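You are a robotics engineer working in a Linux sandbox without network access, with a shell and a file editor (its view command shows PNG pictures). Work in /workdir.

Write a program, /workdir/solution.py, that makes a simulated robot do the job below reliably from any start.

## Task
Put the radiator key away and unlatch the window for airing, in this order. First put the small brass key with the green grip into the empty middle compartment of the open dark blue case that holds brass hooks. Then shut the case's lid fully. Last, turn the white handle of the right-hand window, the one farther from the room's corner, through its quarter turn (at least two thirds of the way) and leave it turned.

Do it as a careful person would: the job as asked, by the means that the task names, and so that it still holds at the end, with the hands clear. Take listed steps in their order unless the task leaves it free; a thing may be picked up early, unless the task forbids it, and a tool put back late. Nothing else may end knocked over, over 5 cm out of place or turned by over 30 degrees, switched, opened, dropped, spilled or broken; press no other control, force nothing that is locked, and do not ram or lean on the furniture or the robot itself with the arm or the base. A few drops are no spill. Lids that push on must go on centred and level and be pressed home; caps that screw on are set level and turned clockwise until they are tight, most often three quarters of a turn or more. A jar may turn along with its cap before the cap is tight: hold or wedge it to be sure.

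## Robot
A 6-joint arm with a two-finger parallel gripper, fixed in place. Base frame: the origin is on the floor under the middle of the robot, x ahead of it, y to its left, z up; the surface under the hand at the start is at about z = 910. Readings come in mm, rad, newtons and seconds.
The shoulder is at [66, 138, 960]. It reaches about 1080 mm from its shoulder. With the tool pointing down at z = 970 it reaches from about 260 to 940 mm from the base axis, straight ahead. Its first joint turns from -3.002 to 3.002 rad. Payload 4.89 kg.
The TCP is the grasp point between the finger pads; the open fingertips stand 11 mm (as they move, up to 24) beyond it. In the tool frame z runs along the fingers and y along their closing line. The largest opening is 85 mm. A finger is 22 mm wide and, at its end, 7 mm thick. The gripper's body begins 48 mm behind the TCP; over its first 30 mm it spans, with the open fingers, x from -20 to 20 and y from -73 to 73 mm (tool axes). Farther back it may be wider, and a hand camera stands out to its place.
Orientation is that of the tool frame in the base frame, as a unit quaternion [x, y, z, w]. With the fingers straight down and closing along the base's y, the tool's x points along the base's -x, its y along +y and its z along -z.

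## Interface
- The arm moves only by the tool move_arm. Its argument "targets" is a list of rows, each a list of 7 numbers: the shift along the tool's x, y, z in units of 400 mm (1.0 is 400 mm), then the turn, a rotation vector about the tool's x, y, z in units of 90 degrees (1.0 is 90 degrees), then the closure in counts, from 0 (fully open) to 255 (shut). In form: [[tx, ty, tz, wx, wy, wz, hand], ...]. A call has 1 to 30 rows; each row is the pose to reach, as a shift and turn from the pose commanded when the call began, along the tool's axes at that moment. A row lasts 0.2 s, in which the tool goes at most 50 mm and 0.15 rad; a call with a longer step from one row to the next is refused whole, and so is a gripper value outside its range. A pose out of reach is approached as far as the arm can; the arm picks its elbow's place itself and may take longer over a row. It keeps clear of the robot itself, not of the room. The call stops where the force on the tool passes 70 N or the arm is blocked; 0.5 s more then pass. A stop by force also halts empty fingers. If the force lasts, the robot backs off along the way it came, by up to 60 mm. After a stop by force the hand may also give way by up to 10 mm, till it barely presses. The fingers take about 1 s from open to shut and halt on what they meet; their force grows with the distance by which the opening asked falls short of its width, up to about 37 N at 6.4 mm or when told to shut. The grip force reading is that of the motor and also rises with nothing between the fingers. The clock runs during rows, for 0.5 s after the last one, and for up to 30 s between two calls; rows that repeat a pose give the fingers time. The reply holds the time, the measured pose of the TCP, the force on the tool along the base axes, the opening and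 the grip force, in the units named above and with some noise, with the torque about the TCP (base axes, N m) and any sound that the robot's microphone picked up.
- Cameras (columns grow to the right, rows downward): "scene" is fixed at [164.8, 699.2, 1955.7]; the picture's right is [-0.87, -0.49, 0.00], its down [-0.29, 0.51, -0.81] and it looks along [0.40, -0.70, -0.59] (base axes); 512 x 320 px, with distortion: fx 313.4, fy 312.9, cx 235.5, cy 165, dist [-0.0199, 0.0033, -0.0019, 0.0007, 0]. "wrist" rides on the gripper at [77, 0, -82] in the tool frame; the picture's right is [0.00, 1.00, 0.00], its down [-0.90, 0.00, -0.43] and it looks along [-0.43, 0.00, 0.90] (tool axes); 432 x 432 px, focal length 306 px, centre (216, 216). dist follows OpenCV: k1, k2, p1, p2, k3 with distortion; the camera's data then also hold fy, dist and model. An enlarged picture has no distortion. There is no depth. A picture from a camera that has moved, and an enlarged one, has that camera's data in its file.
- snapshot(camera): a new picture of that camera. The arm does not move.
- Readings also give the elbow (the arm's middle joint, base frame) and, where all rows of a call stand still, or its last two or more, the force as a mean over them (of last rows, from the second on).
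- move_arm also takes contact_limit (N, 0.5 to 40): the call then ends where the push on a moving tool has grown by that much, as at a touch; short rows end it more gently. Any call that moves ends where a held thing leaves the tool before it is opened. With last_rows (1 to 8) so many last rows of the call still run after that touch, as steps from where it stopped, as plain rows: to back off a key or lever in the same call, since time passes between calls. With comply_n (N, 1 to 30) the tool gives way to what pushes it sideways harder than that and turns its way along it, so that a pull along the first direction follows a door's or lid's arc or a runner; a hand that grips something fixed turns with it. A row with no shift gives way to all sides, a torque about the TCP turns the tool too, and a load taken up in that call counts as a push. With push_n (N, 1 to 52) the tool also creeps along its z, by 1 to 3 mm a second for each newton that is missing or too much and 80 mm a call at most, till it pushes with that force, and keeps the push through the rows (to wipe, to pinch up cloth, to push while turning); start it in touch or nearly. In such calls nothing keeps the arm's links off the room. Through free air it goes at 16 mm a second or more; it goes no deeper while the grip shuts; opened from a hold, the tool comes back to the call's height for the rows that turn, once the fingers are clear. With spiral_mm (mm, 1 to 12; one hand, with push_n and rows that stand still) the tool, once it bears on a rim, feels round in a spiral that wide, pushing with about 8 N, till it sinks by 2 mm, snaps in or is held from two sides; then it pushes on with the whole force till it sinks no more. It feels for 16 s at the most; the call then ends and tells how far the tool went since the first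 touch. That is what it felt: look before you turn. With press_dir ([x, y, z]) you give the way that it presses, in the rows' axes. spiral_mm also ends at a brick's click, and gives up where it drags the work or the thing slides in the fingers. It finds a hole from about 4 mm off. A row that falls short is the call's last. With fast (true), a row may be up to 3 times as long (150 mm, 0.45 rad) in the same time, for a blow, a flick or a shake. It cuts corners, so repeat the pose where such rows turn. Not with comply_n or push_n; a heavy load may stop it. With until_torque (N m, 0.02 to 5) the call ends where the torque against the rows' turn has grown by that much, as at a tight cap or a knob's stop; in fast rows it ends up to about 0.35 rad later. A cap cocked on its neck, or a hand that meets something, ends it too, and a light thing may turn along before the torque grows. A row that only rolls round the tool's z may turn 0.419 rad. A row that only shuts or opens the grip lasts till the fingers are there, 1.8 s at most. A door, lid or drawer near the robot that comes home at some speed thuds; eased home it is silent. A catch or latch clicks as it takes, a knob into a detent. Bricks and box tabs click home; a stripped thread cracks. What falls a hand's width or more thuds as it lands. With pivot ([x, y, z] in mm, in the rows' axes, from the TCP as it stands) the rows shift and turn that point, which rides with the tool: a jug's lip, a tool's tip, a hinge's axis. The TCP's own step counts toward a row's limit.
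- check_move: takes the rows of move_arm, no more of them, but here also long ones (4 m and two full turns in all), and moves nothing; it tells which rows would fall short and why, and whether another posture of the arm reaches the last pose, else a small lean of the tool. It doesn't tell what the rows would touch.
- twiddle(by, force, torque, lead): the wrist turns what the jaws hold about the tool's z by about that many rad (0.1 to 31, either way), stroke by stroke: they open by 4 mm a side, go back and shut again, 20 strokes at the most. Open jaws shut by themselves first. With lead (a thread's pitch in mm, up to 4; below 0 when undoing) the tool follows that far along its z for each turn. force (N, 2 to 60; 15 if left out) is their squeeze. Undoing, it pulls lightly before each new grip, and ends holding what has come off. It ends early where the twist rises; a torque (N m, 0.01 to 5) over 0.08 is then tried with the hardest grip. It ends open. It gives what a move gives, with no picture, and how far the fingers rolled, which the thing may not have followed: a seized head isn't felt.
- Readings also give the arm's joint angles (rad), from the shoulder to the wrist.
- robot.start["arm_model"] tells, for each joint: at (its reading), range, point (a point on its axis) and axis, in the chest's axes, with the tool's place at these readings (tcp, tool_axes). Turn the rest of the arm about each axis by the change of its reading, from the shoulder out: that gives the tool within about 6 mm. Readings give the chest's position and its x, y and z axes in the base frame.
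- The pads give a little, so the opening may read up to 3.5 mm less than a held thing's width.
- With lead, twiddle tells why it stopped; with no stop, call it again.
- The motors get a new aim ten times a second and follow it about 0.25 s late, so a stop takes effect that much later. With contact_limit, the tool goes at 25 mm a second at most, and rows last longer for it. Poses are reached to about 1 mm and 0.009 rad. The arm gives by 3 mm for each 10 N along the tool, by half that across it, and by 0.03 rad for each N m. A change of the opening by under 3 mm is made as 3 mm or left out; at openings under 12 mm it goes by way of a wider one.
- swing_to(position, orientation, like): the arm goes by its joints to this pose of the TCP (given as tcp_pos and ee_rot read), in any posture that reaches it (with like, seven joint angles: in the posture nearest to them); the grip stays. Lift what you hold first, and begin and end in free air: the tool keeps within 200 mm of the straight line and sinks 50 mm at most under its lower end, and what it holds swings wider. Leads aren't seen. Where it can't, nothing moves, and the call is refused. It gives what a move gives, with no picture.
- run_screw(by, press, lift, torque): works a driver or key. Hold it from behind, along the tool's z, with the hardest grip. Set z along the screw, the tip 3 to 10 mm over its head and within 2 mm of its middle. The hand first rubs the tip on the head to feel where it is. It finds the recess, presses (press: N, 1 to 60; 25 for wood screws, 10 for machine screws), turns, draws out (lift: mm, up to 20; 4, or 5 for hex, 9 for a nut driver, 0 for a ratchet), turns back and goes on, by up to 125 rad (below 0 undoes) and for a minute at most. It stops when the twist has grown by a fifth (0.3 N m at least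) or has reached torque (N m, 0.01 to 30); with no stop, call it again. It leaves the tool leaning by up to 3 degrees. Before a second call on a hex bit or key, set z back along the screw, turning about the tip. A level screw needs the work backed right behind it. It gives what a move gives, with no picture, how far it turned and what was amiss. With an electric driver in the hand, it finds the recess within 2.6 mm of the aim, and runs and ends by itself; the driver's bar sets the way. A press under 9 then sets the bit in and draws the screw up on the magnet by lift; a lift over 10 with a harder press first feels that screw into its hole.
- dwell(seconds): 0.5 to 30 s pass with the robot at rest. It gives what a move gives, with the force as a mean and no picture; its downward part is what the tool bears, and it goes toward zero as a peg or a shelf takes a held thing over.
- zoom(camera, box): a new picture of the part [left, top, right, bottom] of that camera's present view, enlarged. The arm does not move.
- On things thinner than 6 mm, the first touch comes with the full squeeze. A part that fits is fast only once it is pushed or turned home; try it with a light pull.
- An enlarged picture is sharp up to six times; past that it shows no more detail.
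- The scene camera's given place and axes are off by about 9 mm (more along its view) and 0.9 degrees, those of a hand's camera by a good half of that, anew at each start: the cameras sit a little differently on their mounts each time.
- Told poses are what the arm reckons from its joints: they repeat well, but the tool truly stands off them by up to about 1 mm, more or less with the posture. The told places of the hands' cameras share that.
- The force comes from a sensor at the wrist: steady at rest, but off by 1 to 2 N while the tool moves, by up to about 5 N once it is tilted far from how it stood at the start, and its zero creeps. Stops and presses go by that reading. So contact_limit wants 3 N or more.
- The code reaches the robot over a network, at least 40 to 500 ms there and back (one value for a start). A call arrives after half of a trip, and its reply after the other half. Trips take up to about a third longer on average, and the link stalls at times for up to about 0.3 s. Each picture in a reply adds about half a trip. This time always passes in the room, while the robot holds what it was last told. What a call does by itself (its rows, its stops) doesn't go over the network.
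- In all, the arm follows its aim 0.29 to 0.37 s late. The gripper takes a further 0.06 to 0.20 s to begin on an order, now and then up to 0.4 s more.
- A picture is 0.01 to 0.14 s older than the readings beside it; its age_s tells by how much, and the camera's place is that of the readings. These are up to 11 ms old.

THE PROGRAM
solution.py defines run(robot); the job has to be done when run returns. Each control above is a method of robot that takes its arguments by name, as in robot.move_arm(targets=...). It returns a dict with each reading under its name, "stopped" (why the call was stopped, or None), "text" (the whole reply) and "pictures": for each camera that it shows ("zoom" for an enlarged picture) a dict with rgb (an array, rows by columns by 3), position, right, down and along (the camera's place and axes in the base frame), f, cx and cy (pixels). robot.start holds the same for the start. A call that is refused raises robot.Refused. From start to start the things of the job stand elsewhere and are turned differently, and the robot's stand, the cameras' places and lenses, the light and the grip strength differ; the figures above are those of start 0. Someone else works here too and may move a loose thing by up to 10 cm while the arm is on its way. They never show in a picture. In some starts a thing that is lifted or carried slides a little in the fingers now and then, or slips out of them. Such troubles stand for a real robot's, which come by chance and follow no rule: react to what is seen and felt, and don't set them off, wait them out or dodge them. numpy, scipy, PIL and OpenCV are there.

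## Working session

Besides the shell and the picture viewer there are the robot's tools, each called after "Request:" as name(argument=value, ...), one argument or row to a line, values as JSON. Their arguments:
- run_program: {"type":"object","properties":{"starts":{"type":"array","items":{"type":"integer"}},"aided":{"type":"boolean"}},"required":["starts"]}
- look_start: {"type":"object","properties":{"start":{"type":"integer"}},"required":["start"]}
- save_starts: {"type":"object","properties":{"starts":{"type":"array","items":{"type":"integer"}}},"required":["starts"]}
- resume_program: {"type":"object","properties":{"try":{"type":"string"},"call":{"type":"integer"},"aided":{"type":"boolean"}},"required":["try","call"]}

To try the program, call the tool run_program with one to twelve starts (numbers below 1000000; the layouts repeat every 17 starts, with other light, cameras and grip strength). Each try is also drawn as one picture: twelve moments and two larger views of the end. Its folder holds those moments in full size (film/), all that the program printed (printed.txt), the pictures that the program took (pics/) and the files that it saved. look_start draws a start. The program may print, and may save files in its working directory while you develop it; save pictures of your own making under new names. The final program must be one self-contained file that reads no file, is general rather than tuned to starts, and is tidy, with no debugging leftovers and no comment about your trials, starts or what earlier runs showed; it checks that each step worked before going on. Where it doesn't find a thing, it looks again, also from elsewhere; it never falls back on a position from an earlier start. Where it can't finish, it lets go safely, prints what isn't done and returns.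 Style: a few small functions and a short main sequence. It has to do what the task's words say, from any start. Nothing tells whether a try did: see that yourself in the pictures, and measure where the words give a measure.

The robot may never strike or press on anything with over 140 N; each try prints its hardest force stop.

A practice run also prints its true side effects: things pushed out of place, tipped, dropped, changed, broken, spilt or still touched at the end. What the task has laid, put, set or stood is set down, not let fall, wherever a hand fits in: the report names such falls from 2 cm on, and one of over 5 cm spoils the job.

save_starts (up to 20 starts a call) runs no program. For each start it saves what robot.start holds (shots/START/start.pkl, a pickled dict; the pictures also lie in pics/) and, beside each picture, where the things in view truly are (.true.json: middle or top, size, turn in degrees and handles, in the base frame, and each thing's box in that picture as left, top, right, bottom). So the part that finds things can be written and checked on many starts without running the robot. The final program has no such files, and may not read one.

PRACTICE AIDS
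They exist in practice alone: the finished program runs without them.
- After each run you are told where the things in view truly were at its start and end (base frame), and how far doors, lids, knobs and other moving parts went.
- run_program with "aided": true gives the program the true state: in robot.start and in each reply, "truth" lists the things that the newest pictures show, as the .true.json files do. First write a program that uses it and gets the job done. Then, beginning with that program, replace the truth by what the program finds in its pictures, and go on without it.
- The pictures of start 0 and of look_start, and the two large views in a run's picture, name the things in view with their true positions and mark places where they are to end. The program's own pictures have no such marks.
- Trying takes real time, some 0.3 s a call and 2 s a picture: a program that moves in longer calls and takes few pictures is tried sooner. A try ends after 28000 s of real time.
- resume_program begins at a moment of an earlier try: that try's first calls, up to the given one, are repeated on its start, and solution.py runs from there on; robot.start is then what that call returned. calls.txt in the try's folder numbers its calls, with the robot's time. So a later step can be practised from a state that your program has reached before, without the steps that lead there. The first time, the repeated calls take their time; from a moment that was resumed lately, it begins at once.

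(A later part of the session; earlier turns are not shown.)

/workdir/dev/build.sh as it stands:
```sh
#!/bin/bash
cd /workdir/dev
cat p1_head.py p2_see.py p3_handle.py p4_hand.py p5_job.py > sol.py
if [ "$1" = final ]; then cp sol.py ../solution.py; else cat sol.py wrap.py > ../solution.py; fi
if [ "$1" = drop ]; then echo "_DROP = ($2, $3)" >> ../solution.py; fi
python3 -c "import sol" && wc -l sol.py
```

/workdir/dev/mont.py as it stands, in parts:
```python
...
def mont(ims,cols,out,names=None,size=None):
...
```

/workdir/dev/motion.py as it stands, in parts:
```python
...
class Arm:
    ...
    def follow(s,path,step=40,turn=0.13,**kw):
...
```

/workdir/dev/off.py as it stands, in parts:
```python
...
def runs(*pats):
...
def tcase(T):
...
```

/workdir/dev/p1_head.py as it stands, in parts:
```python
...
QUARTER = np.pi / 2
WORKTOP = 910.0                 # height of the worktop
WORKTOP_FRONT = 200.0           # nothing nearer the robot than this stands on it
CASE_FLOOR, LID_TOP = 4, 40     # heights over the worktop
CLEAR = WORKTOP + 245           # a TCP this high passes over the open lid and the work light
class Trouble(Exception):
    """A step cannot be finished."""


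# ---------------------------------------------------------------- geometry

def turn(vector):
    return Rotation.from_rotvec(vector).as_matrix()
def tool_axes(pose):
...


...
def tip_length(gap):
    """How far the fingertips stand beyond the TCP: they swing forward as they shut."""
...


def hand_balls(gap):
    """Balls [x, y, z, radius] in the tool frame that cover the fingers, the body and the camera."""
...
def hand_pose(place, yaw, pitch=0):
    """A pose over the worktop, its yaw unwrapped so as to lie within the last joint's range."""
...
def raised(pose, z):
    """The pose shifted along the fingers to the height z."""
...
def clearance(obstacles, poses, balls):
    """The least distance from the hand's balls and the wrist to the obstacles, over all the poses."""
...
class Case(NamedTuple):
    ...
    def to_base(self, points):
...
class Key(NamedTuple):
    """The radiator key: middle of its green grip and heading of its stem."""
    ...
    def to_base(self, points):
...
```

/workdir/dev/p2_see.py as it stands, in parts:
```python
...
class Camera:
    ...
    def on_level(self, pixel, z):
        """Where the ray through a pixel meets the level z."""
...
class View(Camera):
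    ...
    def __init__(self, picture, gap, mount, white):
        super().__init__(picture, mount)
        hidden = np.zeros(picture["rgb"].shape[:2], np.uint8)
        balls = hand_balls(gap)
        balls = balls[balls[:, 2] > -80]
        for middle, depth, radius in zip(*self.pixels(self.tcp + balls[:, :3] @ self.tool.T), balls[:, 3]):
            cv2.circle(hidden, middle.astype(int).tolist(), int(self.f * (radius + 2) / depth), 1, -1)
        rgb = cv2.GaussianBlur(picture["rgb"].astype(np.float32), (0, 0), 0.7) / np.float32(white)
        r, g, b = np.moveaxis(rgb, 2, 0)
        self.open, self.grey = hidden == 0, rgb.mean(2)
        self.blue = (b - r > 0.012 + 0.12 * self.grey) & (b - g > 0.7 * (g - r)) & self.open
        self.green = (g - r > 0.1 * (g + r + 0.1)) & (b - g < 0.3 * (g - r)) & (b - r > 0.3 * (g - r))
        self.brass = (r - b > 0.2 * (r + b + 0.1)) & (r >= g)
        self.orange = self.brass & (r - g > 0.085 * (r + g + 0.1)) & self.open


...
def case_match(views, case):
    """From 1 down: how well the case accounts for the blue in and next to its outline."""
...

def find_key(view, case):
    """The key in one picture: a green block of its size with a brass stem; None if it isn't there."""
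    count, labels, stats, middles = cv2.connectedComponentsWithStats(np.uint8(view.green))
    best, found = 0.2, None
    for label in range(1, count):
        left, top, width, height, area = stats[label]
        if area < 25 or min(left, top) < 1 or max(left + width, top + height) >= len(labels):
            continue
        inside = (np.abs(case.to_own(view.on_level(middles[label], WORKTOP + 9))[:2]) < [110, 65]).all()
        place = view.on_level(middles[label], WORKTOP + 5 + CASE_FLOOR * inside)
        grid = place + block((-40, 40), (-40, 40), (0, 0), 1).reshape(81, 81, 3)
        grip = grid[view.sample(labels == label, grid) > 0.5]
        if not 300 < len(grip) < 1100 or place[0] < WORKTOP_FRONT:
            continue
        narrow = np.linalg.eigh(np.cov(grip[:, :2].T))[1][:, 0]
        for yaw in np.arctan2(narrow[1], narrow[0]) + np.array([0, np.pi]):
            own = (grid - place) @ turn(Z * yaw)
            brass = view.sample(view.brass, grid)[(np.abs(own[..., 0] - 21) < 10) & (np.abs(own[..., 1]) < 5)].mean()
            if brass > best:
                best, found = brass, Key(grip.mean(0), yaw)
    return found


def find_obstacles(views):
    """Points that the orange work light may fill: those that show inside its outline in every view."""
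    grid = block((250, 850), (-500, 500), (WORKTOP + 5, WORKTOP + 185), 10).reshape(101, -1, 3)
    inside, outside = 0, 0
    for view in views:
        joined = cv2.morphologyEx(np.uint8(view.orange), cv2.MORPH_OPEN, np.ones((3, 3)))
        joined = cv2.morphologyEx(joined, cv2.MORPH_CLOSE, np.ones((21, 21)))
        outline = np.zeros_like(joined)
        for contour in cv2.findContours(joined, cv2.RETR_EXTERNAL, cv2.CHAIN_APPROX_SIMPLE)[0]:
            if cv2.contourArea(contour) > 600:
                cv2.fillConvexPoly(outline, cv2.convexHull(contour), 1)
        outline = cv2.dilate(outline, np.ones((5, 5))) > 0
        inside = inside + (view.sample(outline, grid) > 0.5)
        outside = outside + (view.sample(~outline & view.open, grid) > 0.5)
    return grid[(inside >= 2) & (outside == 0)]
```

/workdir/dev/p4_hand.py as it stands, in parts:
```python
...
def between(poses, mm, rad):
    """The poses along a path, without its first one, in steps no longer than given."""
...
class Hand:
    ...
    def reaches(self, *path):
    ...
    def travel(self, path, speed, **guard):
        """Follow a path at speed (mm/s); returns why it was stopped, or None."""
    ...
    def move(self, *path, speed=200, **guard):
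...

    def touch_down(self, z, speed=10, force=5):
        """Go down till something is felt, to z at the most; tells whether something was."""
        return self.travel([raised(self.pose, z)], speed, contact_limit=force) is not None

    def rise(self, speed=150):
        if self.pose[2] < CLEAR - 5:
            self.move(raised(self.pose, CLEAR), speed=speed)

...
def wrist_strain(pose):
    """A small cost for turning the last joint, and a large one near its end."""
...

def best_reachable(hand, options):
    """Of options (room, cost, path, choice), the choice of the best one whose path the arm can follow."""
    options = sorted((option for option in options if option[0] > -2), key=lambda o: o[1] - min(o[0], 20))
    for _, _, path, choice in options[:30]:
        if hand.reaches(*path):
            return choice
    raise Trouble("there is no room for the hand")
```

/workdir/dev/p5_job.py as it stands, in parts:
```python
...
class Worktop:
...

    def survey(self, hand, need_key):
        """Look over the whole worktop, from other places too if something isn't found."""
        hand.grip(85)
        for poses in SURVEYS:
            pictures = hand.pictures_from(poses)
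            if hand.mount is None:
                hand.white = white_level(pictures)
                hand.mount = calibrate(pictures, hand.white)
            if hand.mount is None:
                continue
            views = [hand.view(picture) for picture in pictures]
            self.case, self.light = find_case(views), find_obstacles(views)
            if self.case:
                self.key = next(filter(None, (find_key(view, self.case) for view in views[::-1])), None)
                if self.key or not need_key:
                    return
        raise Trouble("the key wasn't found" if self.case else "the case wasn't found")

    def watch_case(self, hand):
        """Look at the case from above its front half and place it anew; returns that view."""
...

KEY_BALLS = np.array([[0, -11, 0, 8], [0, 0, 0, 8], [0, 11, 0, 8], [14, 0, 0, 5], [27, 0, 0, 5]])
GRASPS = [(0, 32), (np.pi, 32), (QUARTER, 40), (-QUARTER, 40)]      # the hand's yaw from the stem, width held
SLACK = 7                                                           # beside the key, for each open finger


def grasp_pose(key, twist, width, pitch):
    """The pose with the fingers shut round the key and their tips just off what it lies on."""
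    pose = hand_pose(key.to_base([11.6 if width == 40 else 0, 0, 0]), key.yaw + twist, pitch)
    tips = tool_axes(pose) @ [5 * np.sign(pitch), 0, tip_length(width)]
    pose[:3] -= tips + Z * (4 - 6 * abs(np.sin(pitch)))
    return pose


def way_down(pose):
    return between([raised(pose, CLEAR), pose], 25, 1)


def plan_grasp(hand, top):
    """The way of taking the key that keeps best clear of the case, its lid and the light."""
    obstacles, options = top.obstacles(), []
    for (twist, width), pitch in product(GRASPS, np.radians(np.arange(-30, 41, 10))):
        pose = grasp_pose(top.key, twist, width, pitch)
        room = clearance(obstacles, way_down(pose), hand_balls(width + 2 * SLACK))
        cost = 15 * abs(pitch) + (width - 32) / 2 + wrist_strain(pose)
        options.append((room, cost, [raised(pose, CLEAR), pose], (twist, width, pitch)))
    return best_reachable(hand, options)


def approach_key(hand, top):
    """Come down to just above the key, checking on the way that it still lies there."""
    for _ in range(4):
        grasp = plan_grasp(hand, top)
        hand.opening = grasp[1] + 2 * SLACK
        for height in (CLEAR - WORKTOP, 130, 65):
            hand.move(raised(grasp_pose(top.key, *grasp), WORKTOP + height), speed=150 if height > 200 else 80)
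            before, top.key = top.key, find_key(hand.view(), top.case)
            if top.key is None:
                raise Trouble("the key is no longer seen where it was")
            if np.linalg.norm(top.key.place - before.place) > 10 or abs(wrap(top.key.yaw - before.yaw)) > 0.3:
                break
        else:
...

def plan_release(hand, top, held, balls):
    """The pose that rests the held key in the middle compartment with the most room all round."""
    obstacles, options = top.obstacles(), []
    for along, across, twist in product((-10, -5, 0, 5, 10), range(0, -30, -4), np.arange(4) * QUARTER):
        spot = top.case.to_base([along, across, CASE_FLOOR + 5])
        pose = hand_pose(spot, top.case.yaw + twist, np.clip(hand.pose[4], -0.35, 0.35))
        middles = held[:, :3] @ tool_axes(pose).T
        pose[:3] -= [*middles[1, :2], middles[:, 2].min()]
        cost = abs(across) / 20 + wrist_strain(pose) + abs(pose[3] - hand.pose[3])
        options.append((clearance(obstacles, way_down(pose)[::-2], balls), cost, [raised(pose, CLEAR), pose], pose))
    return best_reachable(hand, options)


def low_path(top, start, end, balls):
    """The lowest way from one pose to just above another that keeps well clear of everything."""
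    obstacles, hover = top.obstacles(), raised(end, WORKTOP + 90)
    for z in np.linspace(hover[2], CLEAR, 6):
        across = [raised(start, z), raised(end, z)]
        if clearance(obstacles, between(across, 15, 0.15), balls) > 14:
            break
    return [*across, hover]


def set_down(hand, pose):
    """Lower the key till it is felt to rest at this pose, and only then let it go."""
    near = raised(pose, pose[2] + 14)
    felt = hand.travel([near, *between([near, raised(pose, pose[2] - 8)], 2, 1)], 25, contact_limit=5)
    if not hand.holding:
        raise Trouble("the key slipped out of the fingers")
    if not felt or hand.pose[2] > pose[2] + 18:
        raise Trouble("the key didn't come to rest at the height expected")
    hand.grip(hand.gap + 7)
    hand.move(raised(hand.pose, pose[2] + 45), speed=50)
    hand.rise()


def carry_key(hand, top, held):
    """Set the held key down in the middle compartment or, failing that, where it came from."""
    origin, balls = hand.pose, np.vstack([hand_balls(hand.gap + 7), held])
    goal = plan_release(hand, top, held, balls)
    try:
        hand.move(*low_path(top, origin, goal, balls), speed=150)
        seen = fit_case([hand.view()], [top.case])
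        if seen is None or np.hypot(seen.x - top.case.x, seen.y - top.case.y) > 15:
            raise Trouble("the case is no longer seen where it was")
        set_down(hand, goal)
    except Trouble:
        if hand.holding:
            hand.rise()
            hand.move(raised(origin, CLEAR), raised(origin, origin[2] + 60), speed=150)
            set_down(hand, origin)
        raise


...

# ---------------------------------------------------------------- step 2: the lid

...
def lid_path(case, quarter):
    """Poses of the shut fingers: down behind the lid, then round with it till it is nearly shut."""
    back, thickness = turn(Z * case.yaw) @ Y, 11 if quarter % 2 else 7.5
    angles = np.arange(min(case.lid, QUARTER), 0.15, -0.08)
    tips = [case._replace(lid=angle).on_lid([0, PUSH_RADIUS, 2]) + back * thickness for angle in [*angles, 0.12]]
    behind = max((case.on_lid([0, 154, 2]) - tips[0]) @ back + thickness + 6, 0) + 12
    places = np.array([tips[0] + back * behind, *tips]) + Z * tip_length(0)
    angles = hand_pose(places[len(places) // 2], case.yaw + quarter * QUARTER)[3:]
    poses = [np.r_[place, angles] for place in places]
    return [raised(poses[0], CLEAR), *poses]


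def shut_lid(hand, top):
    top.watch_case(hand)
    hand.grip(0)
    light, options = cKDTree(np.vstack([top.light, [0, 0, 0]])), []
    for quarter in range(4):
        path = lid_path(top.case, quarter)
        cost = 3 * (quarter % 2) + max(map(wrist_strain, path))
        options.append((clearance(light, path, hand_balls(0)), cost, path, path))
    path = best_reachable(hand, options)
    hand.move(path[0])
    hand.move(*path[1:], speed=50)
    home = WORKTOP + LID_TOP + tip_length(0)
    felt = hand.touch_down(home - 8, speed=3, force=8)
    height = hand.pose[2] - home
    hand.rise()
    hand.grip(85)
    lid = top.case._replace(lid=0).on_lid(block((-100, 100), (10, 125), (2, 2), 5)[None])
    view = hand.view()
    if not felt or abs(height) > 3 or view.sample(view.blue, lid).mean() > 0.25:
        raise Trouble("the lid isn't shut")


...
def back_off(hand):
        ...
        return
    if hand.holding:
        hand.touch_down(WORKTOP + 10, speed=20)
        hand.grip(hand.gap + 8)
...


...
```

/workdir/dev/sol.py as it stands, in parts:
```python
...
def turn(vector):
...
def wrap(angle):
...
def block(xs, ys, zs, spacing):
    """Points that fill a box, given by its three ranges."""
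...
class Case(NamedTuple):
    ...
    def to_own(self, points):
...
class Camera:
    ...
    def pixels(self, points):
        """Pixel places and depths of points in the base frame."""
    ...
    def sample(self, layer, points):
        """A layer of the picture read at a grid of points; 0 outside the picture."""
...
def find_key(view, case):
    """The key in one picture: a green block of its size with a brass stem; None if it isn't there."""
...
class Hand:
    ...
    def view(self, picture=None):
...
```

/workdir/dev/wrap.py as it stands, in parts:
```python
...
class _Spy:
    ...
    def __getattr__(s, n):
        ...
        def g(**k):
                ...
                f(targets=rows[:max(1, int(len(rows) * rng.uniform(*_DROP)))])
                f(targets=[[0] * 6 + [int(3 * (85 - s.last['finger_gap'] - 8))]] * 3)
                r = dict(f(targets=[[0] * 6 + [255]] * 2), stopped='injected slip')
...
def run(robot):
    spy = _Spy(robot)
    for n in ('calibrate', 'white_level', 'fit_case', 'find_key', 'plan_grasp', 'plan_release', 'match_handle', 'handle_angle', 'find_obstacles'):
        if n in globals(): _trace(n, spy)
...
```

```bash
cd /workdir/dev; cat > t9.py <<'E'
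from off import *
from sol import *
rows=[];ims=[];names=[]
for name,pics,val in runs(*sys.argv[1:]):
    for p in pics:
        w=p['where']
        if 'handle' in w or 'carry_key' in w or 'radiator key' not in p['T'] or float(p['T']['hook case lid']['now'])<50: continue
        k=p['T']['radiator key']
        if k['centre'][2]>930 or 20<k['tilt']<160: continue
        v=view(p,val);yaw=np.radians(k['yaw']);c=np.array(k['centre'])+rot([0,0,yaw])@[-11.6,0,0];case=tcase(p['T'])
        px,d=v.pixels(c+block((-8,32),(-16,16),(0,0),8)@turn(Z*yaw).T)
        if px.min()<3 or px.max()>428 or not v.open[px[:,1].astype(int),px[:,0].astype(int)].all(): continue
        f=find_key(v,case);ok=f is not None and np.linalg.norm(f.place-c)<6 and abs(wrap(f.yaw-yaw))<.25
        grid=c+block((-40,40),(-40,40),(0,0),1).reshape(81,81,3)@turn(Z*yaw).T;own=(grid-c)@turn(Z*yaw)
        g=v.sample(v.green,grid)>.5;b=v.sample(v.brass,grid)
        inside=(np.abs(case.to_own(c)[:2])<[110,65]).all()
        rows.append((ok,inside,'survey' in w,g.sum(),b[(np.abs(own[...,0]-21)<10)&(np.abs(own[...,1])<5)].mean(),b[(np.abs(own[...,0]-27)<4)&(np.abs(own[...,1])<5)].mean()))
        if not ok and 'survey' not in w:
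            print(name,p['n'],w,rows[-1][3:],f and np.linalg.norm(f.place-c).round(1))
            m=tuple(px.mean(0));s=int(306*90/d.mean());im=p['pic']['rgb'];mk=np.uint8(np.dstack([v.brass,v.green,v.blue])*255)
            ims+=[cv2.resize(cv2.getRectSubPix(a,(s,s),m),(200,200),interpolation=cv2.INTER_NEAREST) for a in (im,mk)];names+=[name[-4:],p['n']]
rows=np.array(rows,float)
for ins in (0,1):
  for sv in (0,1):
    r=rows[(rows[:,1]==ins)&(rows[:,2]==sv)];print('inside',ins,'survey',sv,len(r),'ok',r[:,0].mean().round(2),[np.percentile(r[r[:,3]>100,i],[0,5,50,100]).round(2) for i in (3,4,5)])
mont(ims[:24],6,'/tmp/m.png',names)
E
python3 t9.py 009 010 011 012 013 014
```

```text
010_start1 35 shut_lid/watch_case (np.int64(579), np.float32(0.16218711), np.float32(0.012262658)) None
012_start1004 35 shut_lid/watch_case (np.int64(567), np.float32(0.15562811), np.float32(0.0)) None
013_start0 11 stow_key/watch_case (np.int64(0), np.float32(0.0), np.float32(0.0)) None
013_start8 11 stow_key/watch_case (np.int64(0), np.float32(0.0), np.float32(0.0)) None
013_start1010 11 stow_key/watch_case (np.int64(0), np.float32(0.48541567), np.float32(0.58716726)) None
014_start2001 36 stow_key/watch_case (np.int64(0), np.float32(0.09994307), np.float32(0.2177124)) None
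014_start2003 36 stow_key/watch_case (np.int64(548), np.float32(0.9321588), np.float32(0.8685367)) 6.1
014_start2003 39 stow_key/pick_key/approach_key (np.int64(530), np.float32(0.91676795), np.float32(0.8498921)) 6.3
014_start2003 41 stow_key/pick_key/approach_key (np.int64(571), np.float32(0.91131717), np.float32(0.91568154)) 6.6
014_start2003 43 stow_key/pick_key/approach_key (np.int64(543), np.float32(0.8919055), np.float32(0.8474892)) 7.6
014_start2003 57 stow_key/watch_case (np.int64(558), np.float32(0.94530255), np.float32(0.8974224)) 6.0
014_start2003 60 stow_key/pick_key/approach_key (np.int64(553), np.float32(0.95722055), np.float32(0.9122122)) 6.2
014_start2003 62 stow_key/pick_key/approach_key (np.int64(539), np.float32(0.9075056), np.float32(0.890882)) 6.7
014_start2003 64 stow_key/pick_key/approach_key (np.int64(517), np.float32(0.8938736), np.float32(0.84138566)) 8.3
014_start2003 78 stow_key/watch_case (np.int64(541), np.float32(0.9402204), np.float32(0.8968827)) 6.1
014_start2003 81 stow_key/pick_key/approach_key (np.int64(556), np.float32(0.9516751), np.float32(0.91505194)) 6.1
014_start2003 83 stow_key/pick_key/approach_key (np.int64(561), np.float32(0.8821947), np.float32(0.8931435)) 6.9
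014_start2003 85 stow_key/pick_key/approach_key (np.int64(528), np.float32(0.8708496), np.float32(0.8351537)) 7.8
014_start2003 99 stow_key/watch_case (np.int64(558), np.float32(0.95339406), np.float32(0.9078048)) 6.1
014_start2003 102 stow_key/pick_key/approach_key (np.int64(545), np.float32(0.9385762), np.float32(0.87978)) 6.3
014_start2003 104 stow_key/pick_key/approach_key (np.int64(537), np.float32(0.8611089), np.float32(0.83429277)) 7.1
014_start2003 106 stow_key/pick_key/approach_key (np.int64(523), np.float32(0.89027625), np.float32(0.8223042)) 7.9
014_start2003 120 stow_key/watch_case (np.int64(556), np.float32(0.93772423), np.float32(0.89832187)) 6.1
014_start2003 123 stow_key/pick_key/approach_key (np.int64(544), np.float32(0.9415358), np.float32(0.88518965)) 6.1
014_start2003 125 stow_key/pick_key/approach_key (np.int64(556), np.float32(0.86559314), np.float32(0.8569079)) 6.8
014_start2003 127 stow_key/pick_key/approach_key (np.int64(552), np.float32(0.8185338), np.float32(0.75647616)) 7.7
014_start2006 11 stow_key/watch_case (np.int64(0), np.float32(0.0), np.float32(0.0)) None
014_start2007 75 stow_key/watch_case (np.int64(575), np.float32(0.23312636), np.float32(0.016613925)) None
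014_start2007 109 shut_lid/watch_case (np.int64(585), np.float32(0.1704223), np.float32(0.0016317246)) None
inside 0 survey 0 192 ok 0.97 [array([342. , 402.1, 482. , 577. ]), array([0.22, 0.34, 0.67, 1.  ]), array([0.  , 0.2 , 0.64, 1.  ])]
inside 0 survey 1 217 ok 0.85 [array([101. , 312.6, 383. , 463. ]), array([0.  , 0.03, 0.48, 0.92]), array([0.  , 0.  , 0.37, 0.9 ])]
inside 1 survey 0 128 ok 0.81 [array([514.  , 534.35, 570.5 , 648.  ]), array([0.16, 0.25, 0.83, 0.97]), array([0.  , 0.03, 0.79, 0.97])]
inside 1 survey 1 64 ok 0.59 [array([352. , 398.3, 570. , 631. ]), array([0.  , 0.  , 0.73, 0.95]), array([0.  , 0.  , 0.51, 0.92])]
```

View /tmp/m.png

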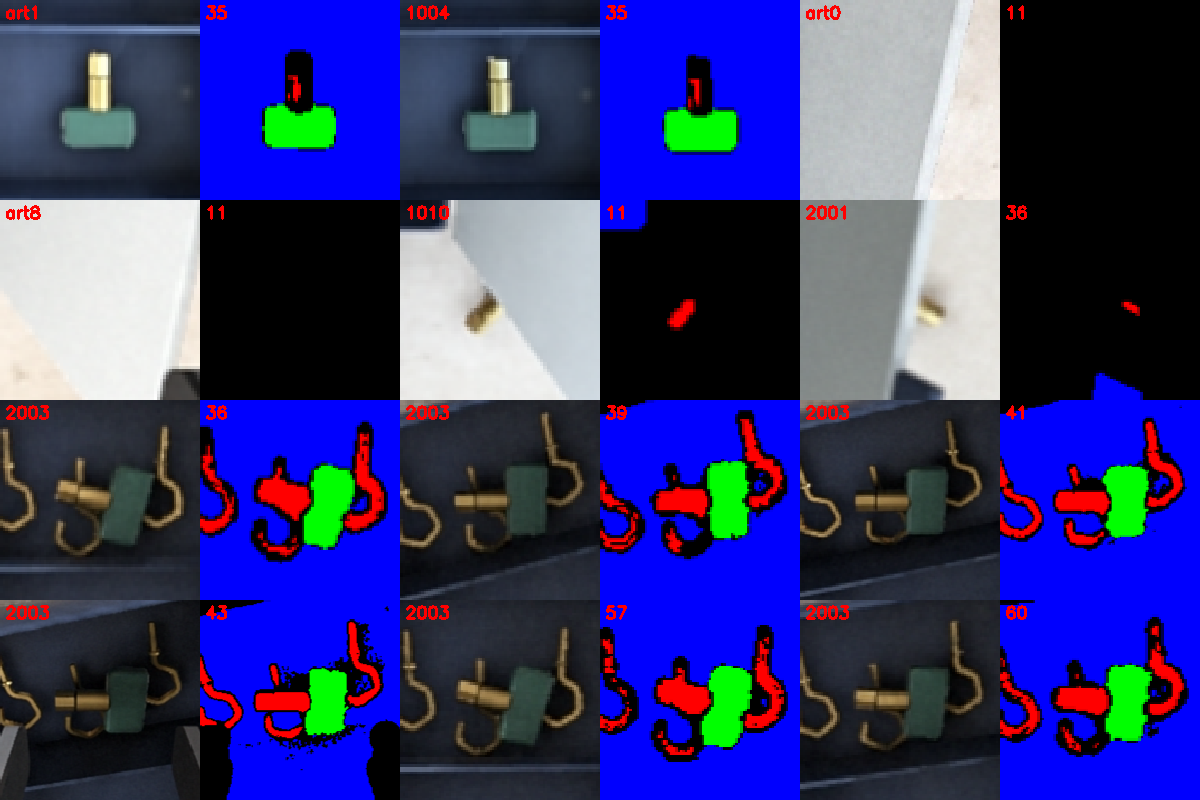

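```bash
cd /workdir/dev; cat > t10.py <<'E'
from off import *
from sol import *
rows=[];ims=[];names=[]
for name,pics,val in runs(*sys.argv[1:]):
    for p in pics:
        w=p['where']
        if 'handle' in w or 'carry_key' in w or 'radiator key' not in p['T'] or float(p['T']['hook case lid']['now'])<50: continue
        k=p['T']['radiator key']
        if k['centre'][2]>930 or 20<k['tilt']<160: continue
        v=view(p,val);yaw=np.radians(k['yaw']);c=np.array(k['centre'])+rot([0,0,yaw])@[-11.6,0,0];case=tcase(p['T'])
        px,d=v.pixels(c+block((-8,32),(-16,16),(0,0),8)@turn(Z*yaw).T)
        if px.min()<3 or px.max()>428 or not v.open[px[:,1].astype(int),px[:,0].astype(int)].all(): continue
        own=block((-40,40),(-40,40),(0,0),1).reshape(81,81,3);grid=c+own@turn(Z*yaw).T
        g=v.sample(v.green,grid)>.5
        if g.sum()<300 or np.linalg.norm(own[g].mean(0))>5: continue
        rgb=cv2.GaussianBlur(p['pic']['rgb'].astype(np.float32),(0,0),.7)/np.float32(val['white_level']);r,gg,b=np.moveaxis(rgb,2,0)
        y=v.sample((r-b)/(r+b+.1),grid);o=[]
        for s in (1,-1):
            al=np.abs(s*own[...,0]-21)<10;o.append(y[al&(np.abs(own[...,1])<5)].mean()-np.median(y[al&(np.abs(np.abs(own[...,1])-11)<4)]))
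        inside=(np.abs(case.to_own(c)[:2])<[110,65]).all()
        rows.append((inside,'survey' in w,*o));m=tuple(px.mean(0));s=int(306*90/d.mean())
        ims.append((o[0],name[-4:],cv2.resize(cv2.getRectSubPix(p['pic']['rgb'],(s,s),m),(150,150),interpolation=cv2.INTER_CUBIC)))
rows=np.array(rows,float)
for ins in (0,1):
  for sv in (0,1):
    r=rows[(rows[:,0]==ins)&(rows[:,1]==sv)];print('inside',ins,'survey',sv,len(r),[np.percentile(r[:,i],[0,2,10,50,98,100]).round(3) for i in (2,3)])
ims.sort(key=lambda t:t[0]);mont([i[2] for i in ims[:24]],8,'/tmp/m.png',[f'{i[1]} {i[0]:.2f}' for i in ims[:24]])
E
python3 t10.py 009 010 011 012 013 014
```

```text
inside 0 survey 0 187 [array([0.11, 0.12, 0.14, 0.21, 0.28, 0.3 ]), array([-0.  , -0.  , -0.  ,  0.  ,  0.02,  0.02])]
inside 0 survey 1 199 [array([0.07, 0.08, 0.11, 0.16, 0.23, 0.25]), array([-0.01, -0.  , -0.  ,  0.  ,  0.01,  0.01])]
inside 1 survey 0 128 [array([0.33, 0.34, 0.36, 0.41, 0.45, 0.46]), array([-0.03, -0.02, -0.01,  0.  ,  0.17,  0.18])]
inside 1 survey 1 64 [array([-0.03, -0.03,  0.27,  0.36,  0.42,  0.43]), array([-0.02, -0.01, -0.01,  0.  ,  0.2 ,  0.21])]
```

```bash
cd /workdir/dev; python3 - <<'E'
s=open('p2_see.py').read()
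s=s.replace('''        self.open, self.grey = hidden == 0, rgb.mean(2)
''','''        self.open, self.grey, self.warmth = hidden == 0, rgb.mean(2), (r - b) / (r + b + 0.1)
''').replace('''self.brass = (r - b > 0.2 * (r + b + 0.1)) & (r >= g)''','''self.brass = (self.warmth > 0.2) & (r >= g)''')
a=s.index('def find_key');b=s.index('def find_obstacles')
s=s[:a]+'''def stem_contrast(view, key):
    """How much more like brass the picture is where the key's stem should lie than beside it."""
    stem, left, right = (view.sample(view.warmth, key.to_base(block((11, 31), (y - 4, y + 4), (0, 0), 1)[None]))
                         for y in (0, 11, -11))
    return stem.mean() - max(np.median(left), np.median(right))


def find_key(view, case):
    """The key in one picture: a green block of its size with a brass stem; None if it isn't there."""
    count, labels, stats, middles = cv2.connectedComponentsWithStats(np.uint8(view.green))
    keys = []
    for label in range(1, count):
        left, top, width, height, area = stats[label]
        if area < 25 or min(left, top) < 1 or max(left + width, top + height) >= len(labels):
            continue
        inside = (np.abs(case.to_own(view.on_level(middles[label], WORKTOP + 9))[:2]) < [110, 65]).all()
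        place = view.on_level(middles[label], WORKTOP + 5 + CASE_FLOOR * inside)
        grid = place + block((-40, 40), (-40, 40), (0, 0), 1).reshape(81, 81, 3)
        grip = grid[view.sample(labels == label, grid) > 0.5]
        if len(grip) < 200 or place[0] < WORKTOP_FRONT:
            continue
        spread, axes = np.linalg.eigh(np.cov(grip[:, :2].T))
        if np.abs(np.sqrt(12 * spread) - [18, 32]).max() < 8:
            keys += [Key(grip.mean(0), np.arctan2(axes[1, 0], axes[0, 0]) + twist) for twist in (0, np.pi)]
    key = max(keys, key=lambda key: stem_contrast(view, key), default=None)
    return key if key and stem_contrast(view, key) > 0.04 else None


'''+s[b:]
open('p2_see.py','w').write(s)

s=open('p4_hand.py').read()
a=s.index('    def touch_down');b=s.index('    def rise')
s=s[:a]+'''    def touch(self, pose, speed=10, force=5):
        """Feel the way down to a pose and a little beyond; returns how far above it something was met."""
        near, beyond = raised(pose, min(pose[2] + 12, self.pose[2])), raised(pose, pose[2] - 7)
        path = [raised(pose, self.pose[2]), near, *between([near, beyond], speed / 5, 1)]
        return self.pose[2] - pose[2] if self.travel(path, 25, contact_limit=force) else -np.inf

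'''+s[b:]
a=s.index('def best_reachable')
s=s[:a]+'''def best_reachable(hand, options):
    """Of options (room, cost, path, choice), the choice of the best one whose path the arm can follow."""
    options = sorted(options, key=lambda option: option[1] - min(option[0], 20) - min(option[0], 8))
    for _, _, path, choice in [option for option in options if option[0] > 2][:30]:
        if hand.reaches(*path):
            return choice
    raise NoRoom("there is no room for the hand")


'''
open('p4_hand.py','w').write(s)

s=open('p1_head.py').read()
s=s.replace('''    """A step cannot be finished."""
''','''    """A step cannot be finished."""


class NoRoom(Trouble):
    """The hand cannot get where it should without touching something."""
''')
open('p1_head.py','w').write(s)

s=open('p5_job.py').read()
s=s.replace('''    def survey(self''','''    def key_stowed(self):
        ends = self.case.to_own(self.key.to_base([[0, 0, 0], [25, 0, 0]]))
        return (np.abs(ends[:, :2]) < [35, 62]).all()

    def survey(self''')
a=s.index('KEY_BALLS =');b=s.index('def plan_release')
s=s[:a]+'''KEY_BALLS = np.array([[0, -11, 0, 8], [0, 0, 0, 8], [0, 11, 0, 8], [14, 0, 0, 5], [27, 0, 0, 5]])
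GRASPS = [(0, 32), (np.pi, 32), (QUARTER, 40), (-QUARTER, 40)]      # the hand's yaw from the stem, width held


def grasp_pose(key, twist, width, pitch):
    """The pose with the fingers shut round the key and their tips just off what it lies on."""
    pose = hand_pose(key.to_base([11.6 if width == 40 else 0, 0, 0]), key.yaw + twist, pitch)
    tips = tool_axes(pose) @ [-5 * np.sign(pitch), 0, tip_length(width)]
    pose[:3] -= tips + Z * (4 - 6 * abs(np.sin(pitch)))
    return pose


def way_down(pose):
    return between([raised(pose, CLEAR), pose], 25, 1)


def plan_grasp(hand, top):
    """The grasp, and the opening before it, that keep best clear of the case, its lid and the light."""
    obstacles, options = top.obstacles(), []
    for (twist, width), pitch, slack in product(GRASPS, np.radians(np.arange(-30, 41, 10)), (14, 8)):
        pose = grasp_pose(top.key, twist, width, pitch)
        room = clearance(obstacles, way_down(pose), np.vstack([hand_balls(width), hand_balls(width + slack)]))
        cost = 40 * pitch ** 2 + width / 2 - 1.2 * slack + wrist_strain(pose)
        options.append((room, cost, [raised(pose, CLEAR), pose], ((twist, width, pitch), width + slack)))
    return best_reachable(hand, options)


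def approach_key(hand, top):
    """Come down to just above the key, checking on the way that it still lies there."""
    for _ in range(4):
        grasp, hand.opening = plan_grasp(hand, top)
        for height in (CLEAR - WORKTOP, 130, 65):
            hand.move(raised(grasp_pose(top.key, *grasp), WORKTOP + height), speed=150 if height > 200 else 80)
            before, top.key = top.key, find_key(hand.view(), top.case)
            if top.key is None:
                raise Trouble("the key is no longer seen where it was")
            if np.linalg.norm(top.key.place - before.place) > 8 or abs(wrap(top.key.yaw - before.yaw)) > 0.25:
                break
        else:
            return grasp
        hand.rise()
    raise Trouble("the key doesn't stay put")


def pick_key(hand, top):
    """Shut the fingers on the key; returns its balls in the tool frame."""
    twist, width, pitch = approach_key(hand, top)
    pose = grasp_pose(top.key, twist, width, pitch)
    lift = (tip_length(width) - tip_length(hand.gap)) * np.cos(pitch) + 1
    on_hooks = top.key.place[2] > WORKTOP + 5 + CASE_FLOOR / 2
    if not -6 < hand.touch(raised(pose, pose[2] - lift)) < (9 if on_hooks else 5):
        raise Trouble("the fingers didn't come down beside the key")
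    hand.move(raised(pose, hand.pose[2] + lift), speed=20)
    hand.grip(0)
    if abs(hand.gap - width) > 4:
        raise Trouble("the fingers didn't shut on the key")
    return np.c_[(top.key.to_base(KEY_BALLS[:, :3]) - pose[:3]) @ tool_axes(pose), KEY_BALLS[:, 3]]


'''+s[b:]
a=s.index('def low_path');b=s.index('# ---------------------------------------------------------------- step 2')
s=s[:a]+'''def low_path(top, start, end, balls):
    """The lowest way from one pose to just above another that keeps well clear of everything."""
    obstacles = top.obstacles()
    for z in np.linspace(WORKTOP + 85, CLEAR, 6):
        across = [raised(start, z), raised(end, z)]
        if clearance(obstacles, between(across, 15, 0.15), balls) > 14:
            break
    return [*across, raised(end, end[2] + 42)]


def set_down(hand, pose):
    """Lower the key till it is felt to rest at this pose, and only then let it go."""
    if not -7 < hand.touch(pose) < 18 and hand.holding:
        raise Trouble("the key didn't come to rest at the height expected")
    hand.grip(hand.gap + 7)
    hand.move(raised(hand.pose, max(hand.pose[2], pose[2] + 45)), speed=50)
    hand.rise()


def carry_key(hand, top, held):
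    """Set the held key down in the middle compartment or, failing that, where it came from."""
    origin, balls = hand.pose, np.vstack([hand_balls(hand.gap + 7), held])
    goal = plan_release(hand, top, held, balls)
    try:
        hand.move(*low_path(top, origin, goal, balls), speed=150)
        if case_match([hand.view()], top.case) < 0.5:
            raise Trouble("the case is no longer seen where it was")
        set_down(hand, goal)
    except Trouble:
        if hand.holding:
            hand.rise()
            hand.move(raised(origin, CLEAR), raised(origin, origin[2] + 60), speed=150)
            set_down(hand, origin)
        raise


def stow_key(hand, top):
    top.survey(hand, need_key=True)
    top.watch_case(hand)
    try:
        carry_key(hand, top, pick_key(hand, top))
    except NoRoom:
        if hand.holding or not top.key_stowed():
            raise
    top.key = find_key(top.watch_case(hand), top.case)
    if top.key is None:
        top.survey(hand, need_key=True)
    if not top.key_stowed():
        raise Trouble("the key doesn't lie in the middle compartment")


'''+s[b:]
s=s.replace('''    home = WORKTOP + LID_TOP + tip_length(0)
    felt = hand.touch_down(home - 8, speed=3, force=8)
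    height = hand.pose[2] - home
''','''    height = hand.touch(raised(path[-1], WORKTOP + LID_TOP + tip_length(0)), speed=3.5, force=8)
''').replace('if not felt or abs(height) > 3','if abs(height) > 3').replace('[*angles, 0.12]','[*angles, 0.09]')
s=s.replace("hand.touch_down(WORKTOP + 10, speed=20)","hand.touch(raised(hand.pose, WORKTOP + 20))")
open('p5_job.py','w').write(s)
s=open('wrap.py').read()
s=s.replace("f(targets=[[0] * 6 + [int(3 * (85 - s.last['finger_gap'] - 8))]] * 3)","f(targets=[[0] * 6 + [int(3 * (85 - s.last['finger_gap'] - 22))]] * 2)")
s=s.replace("'calibrate', ","'calibrate', 'case_match', ")
open('wrap.py','w').write(s)
E
./build.sh drop 0.3 0.9; python3 t9.py 009 010 011 012 013 014 | grep -v start2003 | cut -c1-100
```

```text
824 sol.py
013_start0 11 stow_key/watch_case (np.int64(0), np.float32(0.0), np.float32(0.0)) None
013_start8 11 stow_key/watch_case (np.int64(0), np.float32(0.0), np.float32(0.0)) None
013_start1010 11 stow_key/watch_case (np.int64(0), np.float32(0.48541567), np.float32(0.58716726)) N
014_start2001 36 stow_key/watch_case (np.int64(0), np.float32(0.09994307), np.float32(0.2177124)) No
014_start2006 11 stow_key/watch_case (np.int64(0), np.float32(0.0), np.float32(0.0)) None
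inside 0 survey 0 192 ok 0.97 [array([342. , 402.1, 482. , 577. ]), array([0.22, 0.34, 0.67, 1.  ]),
inside 0 survey 1 217 ok 0.89 [array([101. , 312.6, 383. , 463. ]), array([0.  , 0.03, 0.48, 0.92]),
inside 1 survey 0 128 ok 0.84 [array([514.  , 534.35, 570.5 , 648.  ]), array([0.16, 0.25, 0.83, 0.9
inside 1 survey 1 64 ok 0.61 [array([352. , 398.3, 570. , 631. ]), array([0.  , 0.  , 0.73, 0.95]), 
```

```bash
cd /workdir; ls; ls dev; cat dev/build.sh; wc -l solution.py; cat dev/wrap.py
```

```text
dev
pics
runs
shots
solution.py
start0
tab.py
ba.pkl
ba.py
brief.py
build.sh
cal.pkl
data.py
ex1.py
ex2.py
ex3.py
fing.py
fing2.py
mont.py
motion.py
off.py
p1_head.py
p2_see.py
p3_handle.py
p4_hand.py
p5_job.py
pics.py
s_see.py
show.py
sol.py
t1.py
t10.py
t2.py
t3.py
t4.py
t5.py
t6.py
t7.py
t8.py
t9.py
t_h.py
t_h2.py
t_see.py
v1
v_see.py
wrap.py
#!/bin/bash
cd /workdir/dev
cat p1_head.py p2_see.py p3_handle.py p4_hand.py p5_job.py > sol.py
if [ "$1" = final ]; then cp sol.py ../solution.py; else cat sol.py wrap.py > ../solution.py; fi
if [ "$1" = drop ]; then echo "_DROP = ($2, $3)" >> ../solution.py; fi
python3 -c "import sol" && wc -l sol.py
863 solution.py


# ======== development logging (not part of the solution) ========
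import pickle as _pk, traceback as _tb, sys as _sys
_run = run
_DROP = None
class _Spy:
    def __init__(s, r):
        s._r = r; s.start = r.start; s.Refused = r.Refused; s.log = []; s.last = r.start; s.ev = []
    def __getattr__(s, n):
        f = getattr(s._r, n)
        def g(**k):
            fr = [x.name for x in _tb.extract_stack()[:-1]]
            if _DROP and n == 'move_arm' and 'carry_key' in fr and not s.ev:
                rng = np.random.default_rng(int(s.start['pictures']['wrist']['rgb'].sum()))
                s.ev.append(1); rows = k['targets']
                f(targets=rows[:max(1, int(len(rows) * rng.uniform(*_DROP)))])
                f(targets=[[0] * 6 + [int(3 * (85 - s.last['finger_gap'] - 22))]] * 2)
                r = dict(f(targets=[[0] * 6 + [255]] * 2), stopped='injected slip')
            else: r = f(**k)
            fr = [x for x in fr[fr.index('attempt') + 1:] if x not in ('<lambda>', 'g', 'travel', 'move', 'picture', 'view', '<listcomp>', '<genexpr>', 'pictures_from')] if 'attempt' in fr else []
            e = dict(call=n, where='/'.join(fr), k={a: b for a, b in k.items() if a != 'targets'}, n=len(k.get('targets', [])), r={a: b for a, b in r.items() if a != 'pictures'})
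            if n != 'check_move' and 'tcp_pos' in r: s.last = r
            if r.get('pictures'): e['pic'] = list(r['pictures'].values())[0]; e['gap'] = s.last['finger_gap']
            s.log.append(e)
            return r
        return g
def _trace(name, spy):
    f = globals()[name]
    def g(*a, **k):
        r = f(*a, **k); spy.log.append(dict(call='val', where=name, val=tuple(r) if isinstance(r, tuple) else r)); return r
    globals()[name] = g
def run(robot):
    spy = _Spy(robot)
    for n in ('calibrate', 'case_match', 'white_level', 'fit_case', 'find_key', 'plan_grasp', 'plan_release', 'match_handle', 'handle_angle', 'find_obstacles'):
        if n in globals(): _trace(n, spy)
    try: _run(spy)
    finally: _pk.dump(spy.log, open('log.pkl', 'wb'))
```

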